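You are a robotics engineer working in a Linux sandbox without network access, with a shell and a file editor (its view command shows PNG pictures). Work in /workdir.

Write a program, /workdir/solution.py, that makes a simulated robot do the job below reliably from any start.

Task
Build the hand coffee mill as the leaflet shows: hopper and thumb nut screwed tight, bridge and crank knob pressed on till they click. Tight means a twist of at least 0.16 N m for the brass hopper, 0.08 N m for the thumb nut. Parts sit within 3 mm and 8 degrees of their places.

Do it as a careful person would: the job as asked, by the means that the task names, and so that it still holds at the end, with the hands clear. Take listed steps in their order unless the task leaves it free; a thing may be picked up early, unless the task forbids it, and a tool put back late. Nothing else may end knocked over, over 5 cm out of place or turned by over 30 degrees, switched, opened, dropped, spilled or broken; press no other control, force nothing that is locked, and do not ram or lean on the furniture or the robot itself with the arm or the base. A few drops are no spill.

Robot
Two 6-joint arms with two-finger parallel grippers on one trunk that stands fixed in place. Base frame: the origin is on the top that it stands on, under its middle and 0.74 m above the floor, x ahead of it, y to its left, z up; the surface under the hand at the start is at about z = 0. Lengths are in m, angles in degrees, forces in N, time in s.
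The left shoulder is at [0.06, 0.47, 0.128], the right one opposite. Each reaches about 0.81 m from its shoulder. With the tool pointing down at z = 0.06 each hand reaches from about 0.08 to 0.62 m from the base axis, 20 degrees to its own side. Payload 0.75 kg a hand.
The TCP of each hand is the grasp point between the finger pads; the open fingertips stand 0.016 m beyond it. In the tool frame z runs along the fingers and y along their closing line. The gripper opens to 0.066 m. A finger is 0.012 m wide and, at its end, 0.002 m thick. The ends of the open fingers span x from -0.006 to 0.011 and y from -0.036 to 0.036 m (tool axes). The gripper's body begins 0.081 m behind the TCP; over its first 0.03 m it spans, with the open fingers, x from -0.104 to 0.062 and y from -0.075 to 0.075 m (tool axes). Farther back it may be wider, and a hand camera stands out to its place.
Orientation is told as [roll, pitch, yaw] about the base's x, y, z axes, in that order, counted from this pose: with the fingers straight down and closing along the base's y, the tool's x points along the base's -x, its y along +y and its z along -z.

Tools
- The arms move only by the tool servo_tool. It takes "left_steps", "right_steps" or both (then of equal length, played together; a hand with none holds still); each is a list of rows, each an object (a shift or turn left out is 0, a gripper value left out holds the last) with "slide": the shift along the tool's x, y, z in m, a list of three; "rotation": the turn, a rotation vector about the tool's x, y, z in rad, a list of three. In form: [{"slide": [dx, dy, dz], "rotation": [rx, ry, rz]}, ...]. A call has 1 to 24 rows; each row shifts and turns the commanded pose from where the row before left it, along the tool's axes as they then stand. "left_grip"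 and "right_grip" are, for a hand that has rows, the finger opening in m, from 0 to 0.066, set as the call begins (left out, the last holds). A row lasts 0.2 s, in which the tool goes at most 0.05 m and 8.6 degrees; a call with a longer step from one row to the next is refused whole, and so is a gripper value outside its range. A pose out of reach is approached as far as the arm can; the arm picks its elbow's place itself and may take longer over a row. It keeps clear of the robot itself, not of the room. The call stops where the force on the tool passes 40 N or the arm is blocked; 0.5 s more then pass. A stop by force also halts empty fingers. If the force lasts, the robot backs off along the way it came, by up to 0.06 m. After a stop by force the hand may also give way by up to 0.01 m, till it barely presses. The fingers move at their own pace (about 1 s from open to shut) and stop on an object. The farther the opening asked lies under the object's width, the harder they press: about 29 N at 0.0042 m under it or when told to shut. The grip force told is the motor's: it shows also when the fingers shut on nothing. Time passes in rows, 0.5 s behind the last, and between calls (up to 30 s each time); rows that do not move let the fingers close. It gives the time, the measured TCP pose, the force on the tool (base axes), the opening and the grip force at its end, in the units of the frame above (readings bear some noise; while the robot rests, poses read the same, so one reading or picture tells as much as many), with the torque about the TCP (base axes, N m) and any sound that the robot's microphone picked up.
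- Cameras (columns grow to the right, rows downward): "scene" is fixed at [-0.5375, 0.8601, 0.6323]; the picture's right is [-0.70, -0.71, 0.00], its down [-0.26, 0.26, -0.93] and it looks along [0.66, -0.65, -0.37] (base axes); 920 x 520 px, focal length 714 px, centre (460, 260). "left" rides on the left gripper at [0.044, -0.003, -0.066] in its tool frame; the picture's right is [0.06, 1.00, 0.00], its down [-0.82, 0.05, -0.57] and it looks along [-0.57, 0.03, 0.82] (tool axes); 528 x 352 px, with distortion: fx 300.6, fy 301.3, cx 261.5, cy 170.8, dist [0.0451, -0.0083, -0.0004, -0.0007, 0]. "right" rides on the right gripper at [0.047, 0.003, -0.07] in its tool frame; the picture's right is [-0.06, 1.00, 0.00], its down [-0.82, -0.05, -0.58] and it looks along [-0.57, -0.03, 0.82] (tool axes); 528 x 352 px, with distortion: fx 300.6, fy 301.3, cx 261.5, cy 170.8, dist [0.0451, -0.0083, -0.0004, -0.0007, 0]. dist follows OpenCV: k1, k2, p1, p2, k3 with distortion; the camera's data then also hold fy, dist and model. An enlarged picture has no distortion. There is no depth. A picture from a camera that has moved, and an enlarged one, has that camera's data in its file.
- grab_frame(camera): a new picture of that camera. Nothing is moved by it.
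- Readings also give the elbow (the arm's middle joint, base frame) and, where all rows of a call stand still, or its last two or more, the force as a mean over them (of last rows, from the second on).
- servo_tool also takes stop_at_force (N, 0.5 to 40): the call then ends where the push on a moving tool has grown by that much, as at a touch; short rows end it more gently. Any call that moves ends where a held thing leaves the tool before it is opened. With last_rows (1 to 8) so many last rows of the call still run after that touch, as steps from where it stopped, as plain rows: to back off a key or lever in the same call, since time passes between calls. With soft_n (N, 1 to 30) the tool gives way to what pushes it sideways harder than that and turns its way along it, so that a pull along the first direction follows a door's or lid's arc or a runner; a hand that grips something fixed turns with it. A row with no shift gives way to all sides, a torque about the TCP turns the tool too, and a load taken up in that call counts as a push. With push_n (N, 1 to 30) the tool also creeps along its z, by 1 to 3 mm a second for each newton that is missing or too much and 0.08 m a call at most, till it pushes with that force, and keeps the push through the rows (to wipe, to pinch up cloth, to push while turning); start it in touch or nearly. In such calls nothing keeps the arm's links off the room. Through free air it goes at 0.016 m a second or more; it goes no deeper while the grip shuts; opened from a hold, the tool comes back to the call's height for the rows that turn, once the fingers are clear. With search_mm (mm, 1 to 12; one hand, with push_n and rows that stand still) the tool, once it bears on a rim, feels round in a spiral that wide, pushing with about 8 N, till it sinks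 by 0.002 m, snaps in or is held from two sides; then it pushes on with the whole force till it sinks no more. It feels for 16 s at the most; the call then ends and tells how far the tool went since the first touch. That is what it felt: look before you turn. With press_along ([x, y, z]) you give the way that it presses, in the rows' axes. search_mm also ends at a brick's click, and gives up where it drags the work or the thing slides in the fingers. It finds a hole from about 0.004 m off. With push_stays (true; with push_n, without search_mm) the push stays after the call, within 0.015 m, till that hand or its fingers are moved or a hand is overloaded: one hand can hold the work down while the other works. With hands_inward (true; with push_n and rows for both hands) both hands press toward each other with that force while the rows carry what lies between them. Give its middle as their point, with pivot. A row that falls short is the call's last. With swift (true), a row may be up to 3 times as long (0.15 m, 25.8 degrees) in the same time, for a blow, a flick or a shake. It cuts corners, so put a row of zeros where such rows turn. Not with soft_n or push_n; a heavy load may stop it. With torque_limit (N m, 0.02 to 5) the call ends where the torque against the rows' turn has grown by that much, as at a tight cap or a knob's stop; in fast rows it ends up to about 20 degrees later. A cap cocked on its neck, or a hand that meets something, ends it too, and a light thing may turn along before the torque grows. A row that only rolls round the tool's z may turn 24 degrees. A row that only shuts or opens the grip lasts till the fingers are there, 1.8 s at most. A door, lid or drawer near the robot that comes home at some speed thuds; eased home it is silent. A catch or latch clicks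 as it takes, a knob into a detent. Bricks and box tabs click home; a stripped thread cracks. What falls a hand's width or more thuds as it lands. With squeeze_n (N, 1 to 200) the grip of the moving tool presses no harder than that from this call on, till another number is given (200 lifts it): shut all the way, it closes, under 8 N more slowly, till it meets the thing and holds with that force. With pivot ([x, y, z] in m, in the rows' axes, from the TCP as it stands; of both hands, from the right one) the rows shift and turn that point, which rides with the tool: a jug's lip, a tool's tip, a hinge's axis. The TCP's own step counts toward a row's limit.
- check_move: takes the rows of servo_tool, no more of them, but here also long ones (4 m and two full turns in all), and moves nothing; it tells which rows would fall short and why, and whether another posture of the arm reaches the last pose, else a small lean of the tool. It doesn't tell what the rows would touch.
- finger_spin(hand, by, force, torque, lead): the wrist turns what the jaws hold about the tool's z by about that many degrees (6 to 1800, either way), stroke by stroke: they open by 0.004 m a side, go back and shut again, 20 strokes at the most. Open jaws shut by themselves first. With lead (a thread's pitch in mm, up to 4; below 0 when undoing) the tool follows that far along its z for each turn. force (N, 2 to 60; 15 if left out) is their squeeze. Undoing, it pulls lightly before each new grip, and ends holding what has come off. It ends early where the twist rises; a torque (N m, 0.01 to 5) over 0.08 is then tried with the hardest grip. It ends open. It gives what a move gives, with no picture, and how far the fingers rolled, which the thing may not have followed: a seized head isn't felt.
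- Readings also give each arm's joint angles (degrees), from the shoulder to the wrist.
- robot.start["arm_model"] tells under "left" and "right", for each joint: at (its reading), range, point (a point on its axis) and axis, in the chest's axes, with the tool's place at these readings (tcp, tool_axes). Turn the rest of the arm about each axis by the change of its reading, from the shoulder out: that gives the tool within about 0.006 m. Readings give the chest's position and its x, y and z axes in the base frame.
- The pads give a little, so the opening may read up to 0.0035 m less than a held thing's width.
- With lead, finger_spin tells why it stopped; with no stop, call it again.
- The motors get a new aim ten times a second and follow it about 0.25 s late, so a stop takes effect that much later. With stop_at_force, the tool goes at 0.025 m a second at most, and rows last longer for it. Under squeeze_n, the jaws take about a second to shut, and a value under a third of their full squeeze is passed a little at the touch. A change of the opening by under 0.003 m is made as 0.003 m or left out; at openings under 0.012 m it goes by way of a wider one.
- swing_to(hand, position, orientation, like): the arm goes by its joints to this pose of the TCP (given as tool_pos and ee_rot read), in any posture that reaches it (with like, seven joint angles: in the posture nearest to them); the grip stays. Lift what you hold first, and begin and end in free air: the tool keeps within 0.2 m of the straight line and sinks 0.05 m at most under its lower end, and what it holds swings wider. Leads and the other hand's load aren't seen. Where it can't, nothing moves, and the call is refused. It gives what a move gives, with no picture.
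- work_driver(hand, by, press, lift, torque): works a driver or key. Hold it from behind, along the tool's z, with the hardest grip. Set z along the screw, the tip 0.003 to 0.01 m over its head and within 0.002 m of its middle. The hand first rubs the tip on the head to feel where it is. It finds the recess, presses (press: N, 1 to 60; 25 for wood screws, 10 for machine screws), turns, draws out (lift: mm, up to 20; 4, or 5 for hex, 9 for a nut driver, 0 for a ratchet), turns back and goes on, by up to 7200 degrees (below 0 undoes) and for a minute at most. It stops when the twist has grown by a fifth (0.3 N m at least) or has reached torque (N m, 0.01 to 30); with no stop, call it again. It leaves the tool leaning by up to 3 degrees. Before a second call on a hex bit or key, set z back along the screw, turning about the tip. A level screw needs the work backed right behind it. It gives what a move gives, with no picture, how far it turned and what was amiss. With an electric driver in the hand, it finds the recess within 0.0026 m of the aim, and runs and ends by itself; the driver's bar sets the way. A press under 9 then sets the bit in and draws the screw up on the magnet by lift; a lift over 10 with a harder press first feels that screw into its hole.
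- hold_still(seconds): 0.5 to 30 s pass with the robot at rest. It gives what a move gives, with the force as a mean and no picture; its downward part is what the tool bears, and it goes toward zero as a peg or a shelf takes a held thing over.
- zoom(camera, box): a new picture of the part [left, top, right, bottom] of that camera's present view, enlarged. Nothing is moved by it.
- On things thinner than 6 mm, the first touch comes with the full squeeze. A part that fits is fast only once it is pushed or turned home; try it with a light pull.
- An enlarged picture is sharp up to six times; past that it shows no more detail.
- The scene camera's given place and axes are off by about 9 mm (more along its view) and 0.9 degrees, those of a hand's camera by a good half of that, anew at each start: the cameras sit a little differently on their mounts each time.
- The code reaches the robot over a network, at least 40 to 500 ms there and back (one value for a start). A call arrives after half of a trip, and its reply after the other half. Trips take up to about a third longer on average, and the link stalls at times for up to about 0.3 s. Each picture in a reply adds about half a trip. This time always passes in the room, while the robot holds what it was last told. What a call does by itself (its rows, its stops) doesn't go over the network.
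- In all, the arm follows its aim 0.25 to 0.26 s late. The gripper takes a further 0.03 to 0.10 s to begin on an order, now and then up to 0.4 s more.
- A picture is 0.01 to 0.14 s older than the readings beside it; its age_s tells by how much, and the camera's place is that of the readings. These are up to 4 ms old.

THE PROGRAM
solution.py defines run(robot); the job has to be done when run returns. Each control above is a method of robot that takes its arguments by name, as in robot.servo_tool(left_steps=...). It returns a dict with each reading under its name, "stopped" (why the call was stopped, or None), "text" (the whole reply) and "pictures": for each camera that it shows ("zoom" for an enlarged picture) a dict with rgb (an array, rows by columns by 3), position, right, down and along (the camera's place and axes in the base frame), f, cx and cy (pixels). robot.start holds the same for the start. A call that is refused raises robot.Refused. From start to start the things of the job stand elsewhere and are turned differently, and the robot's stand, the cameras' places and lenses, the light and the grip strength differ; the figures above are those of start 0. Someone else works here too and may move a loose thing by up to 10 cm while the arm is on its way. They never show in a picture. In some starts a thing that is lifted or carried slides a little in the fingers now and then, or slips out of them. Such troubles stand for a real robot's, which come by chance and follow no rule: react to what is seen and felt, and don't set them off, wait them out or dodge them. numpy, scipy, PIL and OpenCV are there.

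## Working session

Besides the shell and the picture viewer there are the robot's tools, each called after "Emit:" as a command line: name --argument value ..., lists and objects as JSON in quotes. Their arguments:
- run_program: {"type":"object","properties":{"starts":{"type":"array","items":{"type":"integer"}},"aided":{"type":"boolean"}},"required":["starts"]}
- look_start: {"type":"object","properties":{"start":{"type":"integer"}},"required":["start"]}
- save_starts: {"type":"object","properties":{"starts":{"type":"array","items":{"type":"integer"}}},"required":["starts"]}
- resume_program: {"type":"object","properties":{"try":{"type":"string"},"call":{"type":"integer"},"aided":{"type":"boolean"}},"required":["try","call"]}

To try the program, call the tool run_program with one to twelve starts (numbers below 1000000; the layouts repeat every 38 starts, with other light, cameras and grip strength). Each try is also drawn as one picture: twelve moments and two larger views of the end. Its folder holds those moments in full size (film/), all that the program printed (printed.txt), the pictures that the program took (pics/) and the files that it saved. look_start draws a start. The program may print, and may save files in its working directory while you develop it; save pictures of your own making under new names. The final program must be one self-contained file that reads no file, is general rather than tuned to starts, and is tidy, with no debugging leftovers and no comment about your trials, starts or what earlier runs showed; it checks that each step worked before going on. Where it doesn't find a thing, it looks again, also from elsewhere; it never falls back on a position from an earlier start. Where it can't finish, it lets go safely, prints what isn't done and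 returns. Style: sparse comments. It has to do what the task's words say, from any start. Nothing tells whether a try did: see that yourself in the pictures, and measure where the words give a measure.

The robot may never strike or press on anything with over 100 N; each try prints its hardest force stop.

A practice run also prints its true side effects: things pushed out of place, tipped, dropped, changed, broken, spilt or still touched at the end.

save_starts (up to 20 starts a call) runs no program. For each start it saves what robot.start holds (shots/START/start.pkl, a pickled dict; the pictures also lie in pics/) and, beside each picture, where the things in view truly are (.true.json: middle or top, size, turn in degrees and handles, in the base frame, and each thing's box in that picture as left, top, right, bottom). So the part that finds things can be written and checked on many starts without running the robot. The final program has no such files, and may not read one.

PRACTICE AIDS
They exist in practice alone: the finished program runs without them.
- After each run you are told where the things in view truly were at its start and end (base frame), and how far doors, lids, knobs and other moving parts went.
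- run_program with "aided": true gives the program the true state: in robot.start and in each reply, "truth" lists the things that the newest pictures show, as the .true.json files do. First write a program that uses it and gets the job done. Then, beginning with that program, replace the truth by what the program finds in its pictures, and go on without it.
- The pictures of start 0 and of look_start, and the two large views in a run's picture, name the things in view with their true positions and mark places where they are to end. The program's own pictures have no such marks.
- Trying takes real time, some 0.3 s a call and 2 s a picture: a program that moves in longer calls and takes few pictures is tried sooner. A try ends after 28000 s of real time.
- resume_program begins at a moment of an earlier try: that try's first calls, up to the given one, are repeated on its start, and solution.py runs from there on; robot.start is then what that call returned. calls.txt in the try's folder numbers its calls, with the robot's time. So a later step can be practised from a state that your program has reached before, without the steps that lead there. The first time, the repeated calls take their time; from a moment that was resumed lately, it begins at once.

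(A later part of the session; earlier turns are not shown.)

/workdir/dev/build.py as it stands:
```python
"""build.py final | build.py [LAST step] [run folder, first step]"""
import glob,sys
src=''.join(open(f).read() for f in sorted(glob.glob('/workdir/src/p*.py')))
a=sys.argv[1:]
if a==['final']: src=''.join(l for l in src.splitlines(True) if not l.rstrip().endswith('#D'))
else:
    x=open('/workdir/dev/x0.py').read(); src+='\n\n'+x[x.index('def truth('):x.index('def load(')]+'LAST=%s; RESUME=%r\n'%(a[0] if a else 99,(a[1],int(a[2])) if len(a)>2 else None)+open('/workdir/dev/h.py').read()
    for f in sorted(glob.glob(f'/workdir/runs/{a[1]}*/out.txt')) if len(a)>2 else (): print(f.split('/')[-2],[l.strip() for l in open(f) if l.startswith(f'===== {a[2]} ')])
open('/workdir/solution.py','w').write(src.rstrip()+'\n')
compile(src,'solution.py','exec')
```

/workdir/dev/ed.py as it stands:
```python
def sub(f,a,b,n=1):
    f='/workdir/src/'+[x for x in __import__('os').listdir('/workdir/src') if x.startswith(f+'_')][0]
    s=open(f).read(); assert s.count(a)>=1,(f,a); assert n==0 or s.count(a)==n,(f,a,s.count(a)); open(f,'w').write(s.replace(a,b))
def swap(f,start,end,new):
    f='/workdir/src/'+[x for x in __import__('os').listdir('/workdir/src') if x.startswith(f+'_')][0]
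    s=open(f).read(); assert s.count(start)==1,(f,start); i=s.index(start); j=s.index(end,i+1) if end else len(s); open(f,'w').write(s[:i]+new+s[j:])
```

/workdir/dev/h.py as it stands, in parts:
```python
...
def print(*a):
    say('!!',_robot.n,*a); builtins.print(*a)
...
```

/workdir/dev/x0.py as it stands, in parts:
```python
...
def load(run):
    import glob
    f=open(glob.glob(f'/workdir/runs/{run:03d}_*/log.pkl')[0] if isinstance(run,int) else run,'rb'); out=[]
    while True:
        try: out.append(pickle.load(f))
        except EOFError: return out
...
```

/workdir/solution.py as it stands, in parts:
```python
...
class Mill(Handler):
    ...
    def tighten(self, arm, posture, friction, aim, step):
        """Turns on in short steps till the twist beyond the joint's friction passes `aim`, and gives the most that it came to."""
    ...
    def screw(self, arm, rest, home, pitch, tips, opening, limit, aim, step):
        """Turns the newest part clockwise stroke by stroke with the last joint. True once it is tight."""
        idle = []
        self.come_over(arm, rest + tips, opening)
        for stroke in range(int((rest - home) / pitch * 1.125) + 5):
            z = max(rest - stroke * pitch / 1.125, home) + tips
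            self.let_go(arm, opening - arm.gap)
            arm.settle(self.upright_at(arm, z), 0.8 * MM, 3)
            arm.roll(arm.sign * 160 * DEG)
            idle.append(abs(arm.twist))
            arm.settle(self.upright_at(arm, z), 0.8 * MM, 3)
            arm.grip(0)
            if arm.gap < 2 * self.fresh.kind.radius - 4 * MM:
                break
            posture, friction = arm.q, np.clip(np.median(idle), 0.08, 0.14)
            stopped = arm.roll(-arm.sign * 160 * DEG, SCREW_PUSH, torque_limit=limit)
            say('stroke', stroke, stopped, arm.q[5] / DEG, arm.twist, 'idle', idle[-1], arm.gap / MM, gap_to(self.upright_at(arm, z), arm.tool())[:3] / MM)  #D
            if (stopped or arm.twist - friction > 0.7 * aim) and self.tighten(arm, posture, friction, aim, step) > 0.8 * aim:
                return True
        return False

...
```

```bash
cd /workdir && cat src/p6a_find.py; cat dev/h.py
```

```text
# ---------------------------------------------------------------- finding things on the table

FLAT = stiffness((0.02, 0.02, 1.5 * MM), (0.5 * DEG, 0.5 * DEG, 10 * DEG))
FREE = stiffness(0.01, 10 * DEG)
WIDE = (10, 8, 6, 4, 3, 2, 1.5, 1.2)
ROLLS = (0, 25, -25, 50, 90, -90, 180)


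def unhidden(view, points, blockers=()):
    seen = view.inside(view.pixels(points)) & (view.local(points)[:, 2] > 0.01)
    for shape, where in [*view.blockers, *blockers]:
        back = inv(where)
        seen[seen] = ~shape.hides(apply(back, points[seen]), apply(back, view.eye))
    return seen


def tones(view, points):
    u, v = np.clip(view.pixels(points).round().astype(int), 0, view.size - 1).T
    return view.tone[v, u]


def brightness(view, points):
    return np.log(tones(view, points) - 20).mean(1)


def painted(view, points, paint):
    return np.log(tones(view, points)) @ paint[:3] > paint[3]


def like_turn(T, near):
    """Of the case's four like turns, the one nearest to another pose."""
    off = heading(T[:3, 0]) - heading(near[:3, 0])
    return T @ pose(turn=EZ * (wrap(off, np.pi / 2) - off))


def find_case(view, around, reach):
    found, steps = [], np.arange(-reach, reach + 0.01, 0.06)
    for x, y, yaw in product(steps, steps, np.arange(0, 90, 15) * DEG):
        T = pose(around * (1, 1, 0) + (x, y, 0), EZ * yaw)
        if view.inside(view.pixels(apply(T, CASE.middle))):
            found += slide_search(view, PLAIN_CASE, T, 0.04 * view.f / norm(T[:3, 3] - view.eye), keep=1, same_height=True, finest=3.0)
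    found.sort(key=lambda item: -item[0])
    fits = [refine([view], PLAIN_CASE, T, stiffness(0.03, 10 * DEG), (), (10, 8) + WIDE) for _, T in found[:6]]
    return max(fits, key=lambda fit: fit.score * min(fit.count, 150), default=Fit(np.eye(4), 0, 0, None))


def match_case(view, T):
    """The case near this pose, however it may have been turned."""
    fits = [match(view, PLAIN_CASE, T, FREE, 0.03, depths=(0.93, 1, 1.07))]
    fits += [refine([view], PLAIN_CASE, fits[0].T @ pose(turn=EZ * yaw * DEG), FREE, (), WIDE) for yaw in range(-40, 41, 8)]
    return max(fits, key=lambda fit: fit.score * min(fit.count, 150))


def opening_marks(view, T):
    """How much the front of a case that stands so looks like the drawer's opening; nothing if it is not in view."""
    eye = apply(inv(T), view.eye)
    way = unit(eye - (0, -0.052, 0.03))
    faces = [np.array(list(product(xs, [-52], range(20, 42, 3)))) * MM for xs in ((-45, -40, -35, 35, 40, 45), range(-22, 23, 4))]
    pillars, gap = (apply(T, p[unhidden(view, apply(T, p)) & ~PLAIN_CASE.hides(p, eye)]) for p in faces)
    _, pixels, normals, _, _ = outline(view, JAMBS, T, [(PLAIN_CASE, T)])
    if way[1] > -0.4 or abs(way[0]) > 0.75 or min(len(pillars), len(gap), len(pixels)) < 9:
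        return []
    miss, clear = nearest_edges(view, pixels, normals, 1.5)
    darker = np.median(brightness(view, pillars)) - np.median(brightness(view, gap))
    return [darker + 0.5 * np.mean(clear * np.exp(-0.5 * (miss / 1.3) ** 2))]


def find_front(sights, T):
    """By what angle the case's pose must be turned for its front to be the side with the opening."""
    def marks(turn):
        turned = T @ pose(turn=EZ * turn)
        seen = [mark for view, fit in sights for mark in opening_marks(view, like_turn(fit.T, turned))]
        say('  face', round(turn / DEG), np.array(seen))  #D
        return np.median(seen) if seen else 0.48 - 0.02 * turned[0, 1]
    return max(np.arange(4) * np.pi / 2, key=marks)


def find_patch(views, rim, inward, xs, ys):
    """Where a flat outline is greyer inside than the wood round it: the contrast and the pose."""
    grid = np.dstack(np.meshgrid(*[np.arange(-150, 150) * 5 * MM] * 2, [0], indexing='ij')).reshape(-1, 3)
    total, count = np.zeros(len(grid)), np.zeros(len(grid))
    for view in views:
        seen = unhidden(view, grid)
        tone = tones(view, grid[seen])
        total[seen] += np.log(tone[:, 2] / tone[:, 0])
        count[seen] += 1
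    grey = np.where(count > 0, total / np.maximum(count, 1), np.nan).reshape(300, 300)
    middles = np.array(list(product(np.arange(*xs, 4 * MM), np.arange(*ys, 4 * MM))))
    found = []
    for yaw in np.arange(-24, 25, 2) * DEG:
        turn = rot(EZ * yaw)[:2, :2].T
        a, b = (np.round((middles[:, None] + (rim + k * inward) @ turn) / (5 * MM)).astype(int) + 150 for k in (6 * MM, -6 * MM))
        contrast = np.nan_to_num(np.clip(grey[a[..., 0], a[..., 1]] - grey[b[..., 0], b[..., 1]], -0.25, 0.25)).mean(1)
        found.append((contrast.max(), pose((*middles[contrast.argmax()], 0), EZ * yaw)))
    return max(found, key=lambda item: item[0])


def find_board(views, kind, side):
    shape = kind.shape
    inward = np.cross(EZ, shape.tangents)[::2, :2]
    contrast, T = find_patch(views, shape.points[::2, :2], inward, (0.24, 0.48), sorted((0.17 * side, 0.4 * side)))
    return Thing(kind, refine(views, shape, T, FLAT, (), WIDE).T) if contrast > 0.08 else None


def find_leaflet(views, beyond):
    foot = np.c_[np.zeros(40), np.linspace(-0.2, 0.2, 40)]
    contrast, T = find_patch(views, foot, EX[:2], (beyond, 0.62), (-0.28, -0.279))
    return Thing(LEAFLET, T @ LEAFLET_SLOPE) if contrast > 0.05 else None


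def spots(view):
    """Places on the table round which edges run in more than one direction."""
    cos2, sin2 = (a[SLIDE + 2:-SLIDE - 2, SLIDE + 2:-SLIDE - 2] for a in view.grain(2))
    size = np.hypot(cos2, sin2)
    cos2, sin2, size = (cv2.GaussianBlur(a * size ** 6, (0, 0), 6) for a in (cos2, sin2, size))
    busy = size - np.hypot(cos2, sin2)
    rows, cols = np.nonzero((busy >= cv2.dilate(busy, np.ones((21, 21)))) & (busy > 0.025))
    return view.at_height(2 * np.c_[cols, rows] + 0.5, 0.012)


def stances(kind, rolls):
    """The ways a part may stand, lean or lie, with its middle over the origin."""
    for roll in rolls:
        if kind.round and roll < 0:
            continue
        step = 360 if kind.round and roll % 180 == 0 else 30 if kind.size < 0.095 else 8
        for yaw in range(0, 360, step):
            turn = rot(EZ * yaw * DEG) @ rot(EX * roll * DEG)
            yield pose((0, 0, 0.006 - ((kind.shape.corners - kind.middle) @ turn[2]).min()), turn) @ pose(-kind.middle)


def likeness(view, kind, T):
    """Whether the part's colour shows inside its outline, times the share of it that is in view."""
    points = apply(T, kind.shape.points[::3])
    middle = points.mean(0)
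    share = painted(view, np.vstack([middle + (points - middle) * k for k in (0.92, 0.72)]), kind.paint).mean()
    return unhidden(view, points).mean() * min(0.55 + 2.5 * share, 1)


def edge_hits(view, shape, T, blockers=()):
    """The outline's pixels, their weights and how well each meets a clear edge."""
    _, pixels, normals, weights, _ = outline(view, shape, T, blockers)
    if len(pixels) < 12:
        return pixels[:0], weights[:0], weights[:0]
    miss, clear = nearest_edges(view, pixels, normals, 1.5)
    return pixels, weights, clear ** 3 * np.exp(-0.5 * (miss / 1.3) ** 2)


def evidence(view, shape, T, blockers=()):
    """How well clear edges bear out the outline on all its sides, and above all its weighty edges."""
    pixels, weights, hits = edge_hits(view, shape, T, blockers)
    if not len(pixels):
        return 0.0
    x, y = (pixels - pixels.mean(0)).T
    sides = np.where(weights > 1, -1, ((np.arctan2(y, x) + np.pi) / (np.pi / 4)).astype(int))
    shares = [np.average(hits[sides == side], weights=weights[sides == side]) for side in set(sides)]
    return float(np.exp(np.average(np.log(np.add(shares, 0.03)), weights=[3 if side < 0 else 1 for side in set(sides)])))


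def rating_of(view, kind, T, blockers):
    return evidence(view, kind.shape, T, blockers) * likeness(view, kind, T)


def hole_down(view, T):
    """The nut's pose with its hole at the foot, and whether an end of it is in view."""
    way = unit(apply(inv(T), view.eye) - NUT.middle)[2]
    ring = np.array([level(a) for a in np.arange(24) * np.pi / 12])
    inner, outer = (brightness(view, apply(T, np.vstack([ring * r * MM for r in radii]) + EZ * NUT.height * (way > 0)))
                    for radii in ((1, 2, 3), (6.5, 8, 9.5)))
    darker = np.percentile(outer, 30) - np.percentile(inner, 15)
    say('  nut end', round(way, 2), round(darker, 2))  #D
    if abs(way) > 0.35 and (darker > 0.3) == (way > 0):
        T = T @ pose(EZ * NUT.height, EX * np.pi)
    return T, abs(way) > 0.35


def knob_in_front(view, T):
    """The drawer's pose with its knob at the end that shows brass, and whether one does."""
    knob = np.array(list(product((-4, 0, 4), (-61, -59, -57), (17, 20, 23)))) * MM
    ends = [T, T @ pose(turn=EZ * np.pi)]
    shares = [np.mean(painted(view, apply(end, knob), BRASS) & unhidden(view, apply(end, knob))) for end in ends]
    say('  knob ends', np.array(shares))  #D
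    return ends[int(shares[1] > shares[0])], abs(shares[1] - shares[0]) > 0.3


def open_end(views, kind, T):
    """Of a hollow part's two ways up the one whose inner edges show, upright if in doubt, and whether they do show."""
    def support(view, end):
        _, weights, hits = edge_hits(view, kind.shape, refine([view], kind.shape, end, stiffness(2 * MM, DEG), (), WIDE[2:]).T)
        return weights @ (hits - 0.25)

    upper, lower = sorted([T, T @ pose(EZ * kind.height, EY * np.pi)], key=tilt_of)
    lead = sum(support(view, upper) - support(view, lower) for view in views)
    say('  open end', round(lead))  #D
    return lower if lead < (-10 if tilt_of(upper) < 45 * DEG else 0) else upper, abs(lead) > 12


def right_way_round(views, kind, T):
    """Settles which end is which, where the silhouette does not tell; also whether that could be done."""
    T, clear = open_end(views, kind, T) if kind in (DRAWER, HOPPER, RING, LID) else (T, True)
    test = {NUT: hole_down, DRAWER: knob_in_front}.get(kind)
    for view in views if test else ():
        T, sure = test(view, T)
        if sure:
            return T, clear
    return T, clear and not test


def tidied(kind, T):
    """The same pose, with a tilt too small to measure left out and a round part's y axis level."""
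    if kind in (BEARING, SPACER) and T[2, 2] < 0:
        T = T @ pose(EZ * kind.height, EX * np.pi)
    tilt, middle = tilt_of(T), apply(T, kind.middle)
    if tilt * kind.size < 3 * MM:
        turn = rot(EZ * heading(T[:3, 0]))
    else:
        turn = rot(EZ * heading(T[:3, 2])) @ rot(EY * tilt) if kind.round else T[:3, :3]
    return pose(middle, turn) @ pose(-kind.middle)


def best_fits(kind, searches, rolls, blockers, keep=8):
    """The likeliest poses of a part round the given (view, place, reach), each with its rating."""
    found = []
    for view, place, reach in searches:
        pixels = reach * view.f / norm(place - view.eye)
        found += [(score, view, there) for T in stances(kind, rolls)
                  for score, there in slide_search(view, kind.shape, shifted(T, place), pixels, keep=1, same_height=True)]
    found = sorted(found, key=lambda item: -item[0])[:40 * keep]
    found.sort(key=lambda item: -item[0] * likeness(item[1], kind, item[2]))
    rated, tried = [], []
    for _, view, T in found:
        middle = apply(T, kind.middle)
        if len(tried) < keep * min(len(searches), 3) and sum(norm(middle - other) < 0.03 for other in tried) < keep:
            tried.append(middle)
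            T = refine([view], kind.shape, T, FREE, blockers, WIDE).T
            rated.append((rating_of(view, kind, T, blockers), T))
    return sorted(rated, key=lambda item: -item[0])


def guesses(view, kind, place, reach, blockers):
    """A few unlike poses that a close picture allows: the best one is also tried in every other stance."""
    rated, unlike, starts = best_fits(kind, [(view, place, reach)], ROLLS, blockers), [], []
    rating, best = rated[0] if rated else (0, None)
    if kind is CRANK and rating > 0.3:
        bar = pose((0.0375, 0, 0.0035))
        starts = [best @ bar @ pose(turn=EZ * end) @ pose(turn=EX * roll) @ inv(bar)
                  for end, roll in product((0, np.pi), np.arange(0, 360, 15) * DEG)]
    elif kind.round and 0.2 < rating < 0.75:
        pixel = view.pixels(apply(best, kind.middle))
        starts = [shifted(T, view.at_height(pixel, apply(T, kind.middle)[2] + z) * (1, 1, 0) + EZ * z)
                  for T in stances(kind, ROLLS) for z in place[2] + np.array([-0.005, 0.003])]
    for start in starts:
        T = refine([view], kind.shape, start, FREE, blockers, WIDE[0 if kind.round else 2:]).T
        rated.append((rating_of(view, kind, T, blockers), T))
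    for rating, T in sorted(rated, key=lambda item: -item[0]):
        if all(norm(T[:3, 2] - other[:3, 2]) > 0.15 or norm(gap_to(T, other)[:3]) > 5 * MM for _, other in unlike):
            unlike.append((rating, T))
    return unlike[:10 if kind is CRANK else 4]


def agreed(views, kind, T, eye, blockers):
    """The mean rating and the pose, near one that was seen from the eye, that suits several pictures."""
    def rated(poses):
        return float(np.mean([rating_of(view, kind, there, blockers) for view, there in zip(views, poses)]))

    ray = unit(apply(T, kind.middle) - eye)
    joint = max((refine(views, kind.shape, shifted(T, ray * depth * MM), FREE, blockers, WIDE) for depth in (-7, 0, 7)),
                key=lambda fit: fit.score).T
    rating = rated(refine([view], kind.shape, joint, stiffness(0.3 * MM, 0.3 * DEG), blockers, WIDE[4:]).T for view in views)
    if rating < 0.62:  # the pictures may disagree on the place, since the camera's own is only known to some millimetres
        apart = rated(match(view, kind.shape, T, stiffness(3 * MM, 2 * DEG), 0.006, blockers, (1,)).T for view in views) - 0.17
        if apart > rating:
            return apart, T
    return rating, joint


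def find_part(views, kind, rolls, space):
    """Searches the busy spots that no other thing explains."""
    reach, searches = min(0.45 * kind.size, 0.045) + 0.008, []
    for view in views:
        places, done = spots(view), []
        for place in places[unhidden(view, places)]:
            sight = place + np.arange(0, 0.4, 0.015)[:, None] * (view.eye - place)
            if space.distances(sight).min() > 4 * MM and all(norm(place - other) > 0.5 * reach for other in done):
                done.append(place)
                searches.append((view, place * (1, 1, 0), reach))
    return best_fits(kind, searches, rolls, ())
import pickle,glob,time,traceback,builtins
U=np.r_[[MM]*3,[DEG]*3]
_out=None; _robot=None
def fmt(a):
    if isinstance(a,(float,np.floating)): return f'{a:.3f}' if abs(a)<0.25 and a else f'{a:.2f}' if abs(a)<3 else f'{a:.1f}'
    if isinstance(a,np.ndarray): return '['+' '.join(f'{x:.1f}' if abs(a).max()>1.3 else f'{x:.2f}' for x in a.ravel())+']' if a.size else '[]'
    if isinstance(a,tuple): return '('+' '.join(map(fmt,a))+')'
    return str(a)
def say(*a):
    global _out
    _out=_out or open('out.txt','w'); _out.write(' '.join(map(fmt,a))+'\n'); _out.flush()
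def print(*a):
    say('!!',_robot.n,*a); builtins.print(*a)
def note(name,view,fit,was=None,tag='see'):
    _robot.note(view=(name,fit.T,view.camera),q=view.q,side=view.arm.side,gap=view.arm.gap,tool=view.tool,tag=tag,was=was,score=fit.score,held=view.arm.held and (view.arm.held.kind.name,view.arm.held.T))
    say(f' {tag}#{_robot.n}',name,round(fit.score,2),fit.count or '',gap_to(was,fit.T)/U if was is not None else '')
KINDS_BY={k.name:k for k in list(globals().values()) if isinstance(k,Kind)}
class Pk(pickle.Pickler):
    def persistent_id(s,o):
        if isinstance(o,Kind): return ('kind',o.name)
        if isinstance(o,Log): return ('robot',)
        if isinstance(o,type) and globals().get(o.__name__) is o and o.__module__==__name__: return ('class',o.__name__)
def restore(robot,path):
    class Up(pickle.Unpickler):
        def persistent_load(s,p): return KINDS_BY[p[1]] if p[0]=='kind' else robot if p[0]=='robot' else globals()[p[1]]
    b,n=Up(open(path,'rb')).load(); robot.n=n
    return b
def tell():
    if 'truth' not in _robot.start: return
    seen=[t for t in truth(_robot.r.grab_frame(camera='scene'))]; _robot.n+=1
    c=[t for t in seen if t['name']=='mill case']
    if c: say('TRUE',' | '.join(f"{t['name'].split()[-1]} {fmt(np.round((np.array(t['centre'])-(c[0]['centre'] if t is not c[0] else 0))[:2]*1000))} y{t['yaw']:.0f} t{t['tilt']} z{t['foot_top_z'][0]*1000:.0f}..{t['foot_top_z'][1]*1000:.0f}" for t in seen if norm((np.array(t['centre'])-c[0]['centre'])[:2])<0.1))
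def run(robot):
    global _robot
    _robot=robot=Log(robot); t0=time.time()
    def off(path):
        m=restore(robot,path); return sum(norm(a.q/DEG-np.array(robot.start[a.side+'_joint angles'])[[0,1,3,4,5,6]]) for a in m.arms if a.side+'_joint angles' in robot.start)
    mill=restore(robot,min(glob.glob(f'/workdir/runs/{RESUME[0]}*/ck_{RESUME[1]}.pkl'),key=off)) if RESUME else Mill(robot)
    steps=mill.steps()
    for number,(name,step) in enumerate(steps):
        if RESUME and number<RESUME[1]: continue
        if number>LAST: break
        Pk(open(f'ck_{number}.pkl','wb')).dump((mill,robot.n)); say('=====',number,name,'call',robot.n,'t',round(time.time()-t0))
        try: ok=mill.attempt(step)
        except Exception: say(traceback.format_exc()); raise
        if number>1: tell()
        if not ok:
            print('Not done from',name); mill.attempt(mill.clear_hands); return
    print('The mill is built.' if LAST>15 else 'stopped as asked',robot.n,round(time.time()-t0))
```

```bash
cd /workdir && ls runs | grep -E "^05[01]" | tr '\n' ' '; echo; cat > dev/t41.py <<'EOF'
import sys,pickle,glob,numpy as np
sys.path.insert(0,'/workdir/dev')
from x0 import load
np.set_printoptions(suppress=True,linewidth=250)
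for f in sorted(glob.glob('/workdir/runs/04[4679]_start*/log.pkl')+glob.glob('/workdir/runs/05*_start*/log.pkl')):
    try: L=load(f)
    except Exception as e: print(f,e); continue
    held=None; lastgrip={}
    for n,name,kw,d in L:
        if name=='note' and kw.get('held'): held=kw['held'][0]
        if name=='servo_tool':
            s='left' if 'left_steps' in kw else 'right'
            if kw.get(s+'_grip',1)==0: lastgrip[s]=(n,np.array(d[s+'_tool_pos'])*1000)
            if 'left the tool' in d['text']:
                print(f.split('/')[3],n,s[0],held,'since grip',n-lastgrip.get(s,(0,))[0],'from',np.round(lastgrip.get(s,(0,0))[1]),'at',np.round(np.array(d[s+'_tool_pos'])*1000),'gap',d[s+'_finger_gap'])
EOF
python3 dev/t41.py
```

```text
050_start114 050_start115 050_start117 050_start119 050_start120 050_start124 050_start126 050_start130 050_start131 050_start147 050_start150 050_start151 051_start152 051_start154 051_start156 051_start159 051_start160 051_start161 051_start163 051_start165 051_start166 051_start167 051_start172 051_start176 
044_start44 135 r None since grip 1 from [386.  -6.  99.] at [243.   6. 107.] gap 0.0
044_start44 416 l spindle since grip 1 from [516. 177.  28.] at [515. 178.  50.] gap 0.0
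044_start44 441 l cone burr since grip 3 from [508. 175.  32.] at [411. 153.  79.] gap 0.0
044_start44 695 r lid since grip 9 from [ 206. -306.   24.] at [194.  -5. 216.] gap 0.0
044_start62 137 l None since grip 1 from [426.  16.  97.] at [198.  -2. 106.] gap 0.0
044_start65 793 l thumb nut since grip 219 from [287. 169.  28.] at [197.  91. 178.] gap 0.0138
044_start72 604 r lid since grip 22 from [ 211. -194.   29.] at [191.  13. 203.] gap 0.0196
044_start72 1161 r thumb nut since grip 2 from [189.   8. 204.] at [187.  14. 208.] gap 0.0
047_start79 902 l thumb nut since grip 372 from [305. 171.  25.] at [171.  84. 166.] gap 0.0137
047_start86 138 r None since grip 1 from [379. -46.  96.] at [241.  -8. 112.] gap 0.0
047_start91 664 r thumb nut since grip 3 from [ 386. -276.   30.] at [ 374. -338.  173.] gap 0.0
049_start105 421 l hopper since grip 3 from [493. 146.  53.] at [317.  96. 174.] gap 0.0
049_start105 437 l hopper since grip 3 from [421. 112.  54.] at [295.  94. 159.] gap 0.0
049_start106 168 l drawer since grip 3 from [198. 358.  45.] at [258. 247. 165.] gap 0.0
049_start111 125 r None since grip 1 from [374. -15.  94.] at [256.  -6. 100.] gap 0.0
049_start99 122 r None since grip 1 from [425. -16. 100.] at [166.   7. 105.] gap 0.0
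050_start115 294 l cone burr since grip 3 from [450. 134.  28.] at [304.  98. 150.] gap 0.0
050_start120 137 r None since grip 2 from [386.  -5.  99.] at [205. -10. 102.] gap 0.0
050_start130 135 r None since grip 1 from [412.   2. 100.] at [280.  14. 108.] gap 0.0
050_start130 652 r spacer since grip 1 from [ 308. -204.   33.] at [ 308. -204.   52.] gap 0.0
050_start130 825 r thumb nut since grip 7 from [195.   3. 203.] at [183.   8. 210.] gap 0.0
050_start131 398 l ring burr since grip 3 from [368. 112.  36.] at [299.  65. 156.] gap 0.0
050_start147 567 l hopper since grip 3 from [436. 227.  54.] at [280. 131. 174.] gap 0.0
051_start152 714 r spacer since grip 1 from [ 379. -246.   33.] at [ 378. -247.   53.] gap 0.0
051_start156 130 r None since grip 2 from [319. -14. 101.] at [215.  -1. 111.] gap 0.0
051_start156 980 r thumb nut since grip 3 from [189.   5. 219.] at [ 310. -122.  261.] gap 0.0
051_start159 133 r None since grip 2 from [418. -22.  98.] at [216. -16. 108.] gap 0.0031
051_start161 1186 r thumb nut since grip 1 from [213. -13. 199.] at [229. -22. 198.] gap 0.0
```

```bash
cd /workdir && for d in runs/049_start* runs/050_start* runs/051_start*; do echo "$d: $(grep '^!!' $d/out.txt | sed 's/^!! //' | cut -c1-70 | head -5 | tr '\n' '|')"; done | cut -c6-330
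```

```text
049_start101: 1097 The mill is built. 1097 4657|
049_start102: 904 The mill is built. 904 3851|
049_start104: 1013 The mill is built. 1013 4256|
049_start105: 421 Trouble: the left arm stopped in row 7 (left hand): the held thing|437 Trouble: the left arm stopped in row 6 (left hand): the held thing|947 The mill is built. 947 3868|
049_start106: 168 Trouble: the left arm stopped in row 7 (left hand): the held thing|872 The mill is built. 872 4248|
049_start107: 258 Trouble: the left arm stopped in row 4 (left hand): the force on t|398 Trouble: a pose is out of reach of the left arm.|1301 The mill is built. 1301 5270|
049_start111: 125 Trouble: the right arm stopped in row 10 (right hand): the held th|255 Trouble: the drawer does not go into its opening.|1086 The mill is built. 1086 4359|
049_start94: 1043 The mill is built. 1043 4349|
049_start95: 909 The mill is built. 909 3878|
049_start97: 1014 The mill is built. 1014 4421|
049_start98: 909 The mill is built. 909 3644|
049_start99: 122 Trouble: the right arm stopped in row 24 (right hand): the held th|866 The mill is built. 866 3645|
050_start114: 918 Trouble: the spacer is not to be found.|1105 Trouble: the spacer is not to be found.|1106 Trouble: the spacer is not to be found.|1107 Trouble: the spacer is not to be found.|1108 Trouble: the spacer is not to be found.|
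050_start115: 294 Trouble: the left arm stopped in row 7 (left hand): the held thing|688 Trouble: the crank does not go on.|981 The mill is built. 981 4311|
050_start117: 231 Trouble: the drawer is not shut.|956 The mill is built. 956 4004|
050_start119: 580 Trouble: the mill was not where it had been.|965 The mill is built. 965 4158|
050_start120: 137 Trouble: the right arm stopped in row 4 (right hand): the held thi|1116 The mill is built. 1116 4527|
050_start124: 953 The mill is built. 953 4518|
050_start126: 870 The mill is built. 870 3869|
050_start130: 135 Trouble: the right arm stopped in row 11 (right hand): the held th|652 Trouble: the right arm stopped in row 7 (right hand): the held thi|918 The mill is built. 918 3909|
050_start131: 398 Trouble: the left arm stopped in row 6 (left hand): the held thing|958 The mill is built. 958 4143|
050_start147: 567 Trouble: the left arm stopped in row 7 (left hand): the held thing|687 Trouble: the hopper is not screwed down.|777 Trouble: the hopper is not screwed down.|868 Trouble: the hopper is not screwed down.|961 Trouble: the hopper is not screwed down.|
050_start150: 233 Trouble: the drawer does not go into its opening.|971 The mill is built. 971 3917|
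050_start151: 922 The mill is built. 922 4199|
051_start152: 714 Trouble: the right arm stopped in row 6 (right hand): the held thi|1071 The mill is built. 1071 4764|
051_start154: 946 The mill is built. 946 4528|
051_start156: 130 Trouble: the right arm stopped in row 1 (right hand): the held thi|959 Trouble: the thumb nut is not in its seat.|980 Trouble: the right arm stopped in row 6 (right hand): the held thi|1092 Trouble: the thumb nut is not to be found.|1188 Trouble: the thumb nut is not to be found.|
051_start159: 133 Trouble: the right arm stopped in row 5 (right hand): the held thi|251 Trouble: the drawer does not go into its opening.|1107 The mill is built. 1107 5133|
051_start160: 966 The mill is built. 966 4161|
051_start161: 907 Trouble: the mill was not where it had been.|1064 Trouble: the thumb nut is not tight.|1125 Trouble: the mill was not where it had been.|1227 Trouble: the mill was not where it had been.|1285 Trouble: the thumb nut is not in its seat.|
051_start163: 958 The mill is built. 958 5055|
051_start165: 909 The mill is built. 909 4161|
051_start166: 902 The mill is built. 902 4319|
051_start167: 946 The mill is built. 946 4217|
051_start172: 1099 The mill is built. 1099 4703|
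051_start176: 1042 The mill is built. 1042 4820|
```

```bash
cd /workdir/dev && python3 - <<'EOF'
from ed import *
sub('p9', """            if (stopped or arm.twist - friction > 0.7 * aim) and self.tighten(arm, posture, friction, aim, step) > 0.8 * aim:
                return True
""", """            twist = self.tighten(arm, posture, friction, aim, step) if stopped or arm.twist - friction > 0.7 * aim else 0.0
            if twist > 0.8 * aim:
                print('The %s took a twist of about %.2f N m.' % (self.fresh.kind.name, twist))
                return True
""")
EOF
cd .. && python3 dev/build.py final && python3 -m pyflakes solution.py 2>&1 | head; grep -c "" solution.py; grep -n "say(\|note(" solution.py | head; python3 dev/build.py 99
```

```text
python3.13: No module named pyflakes
2440
```

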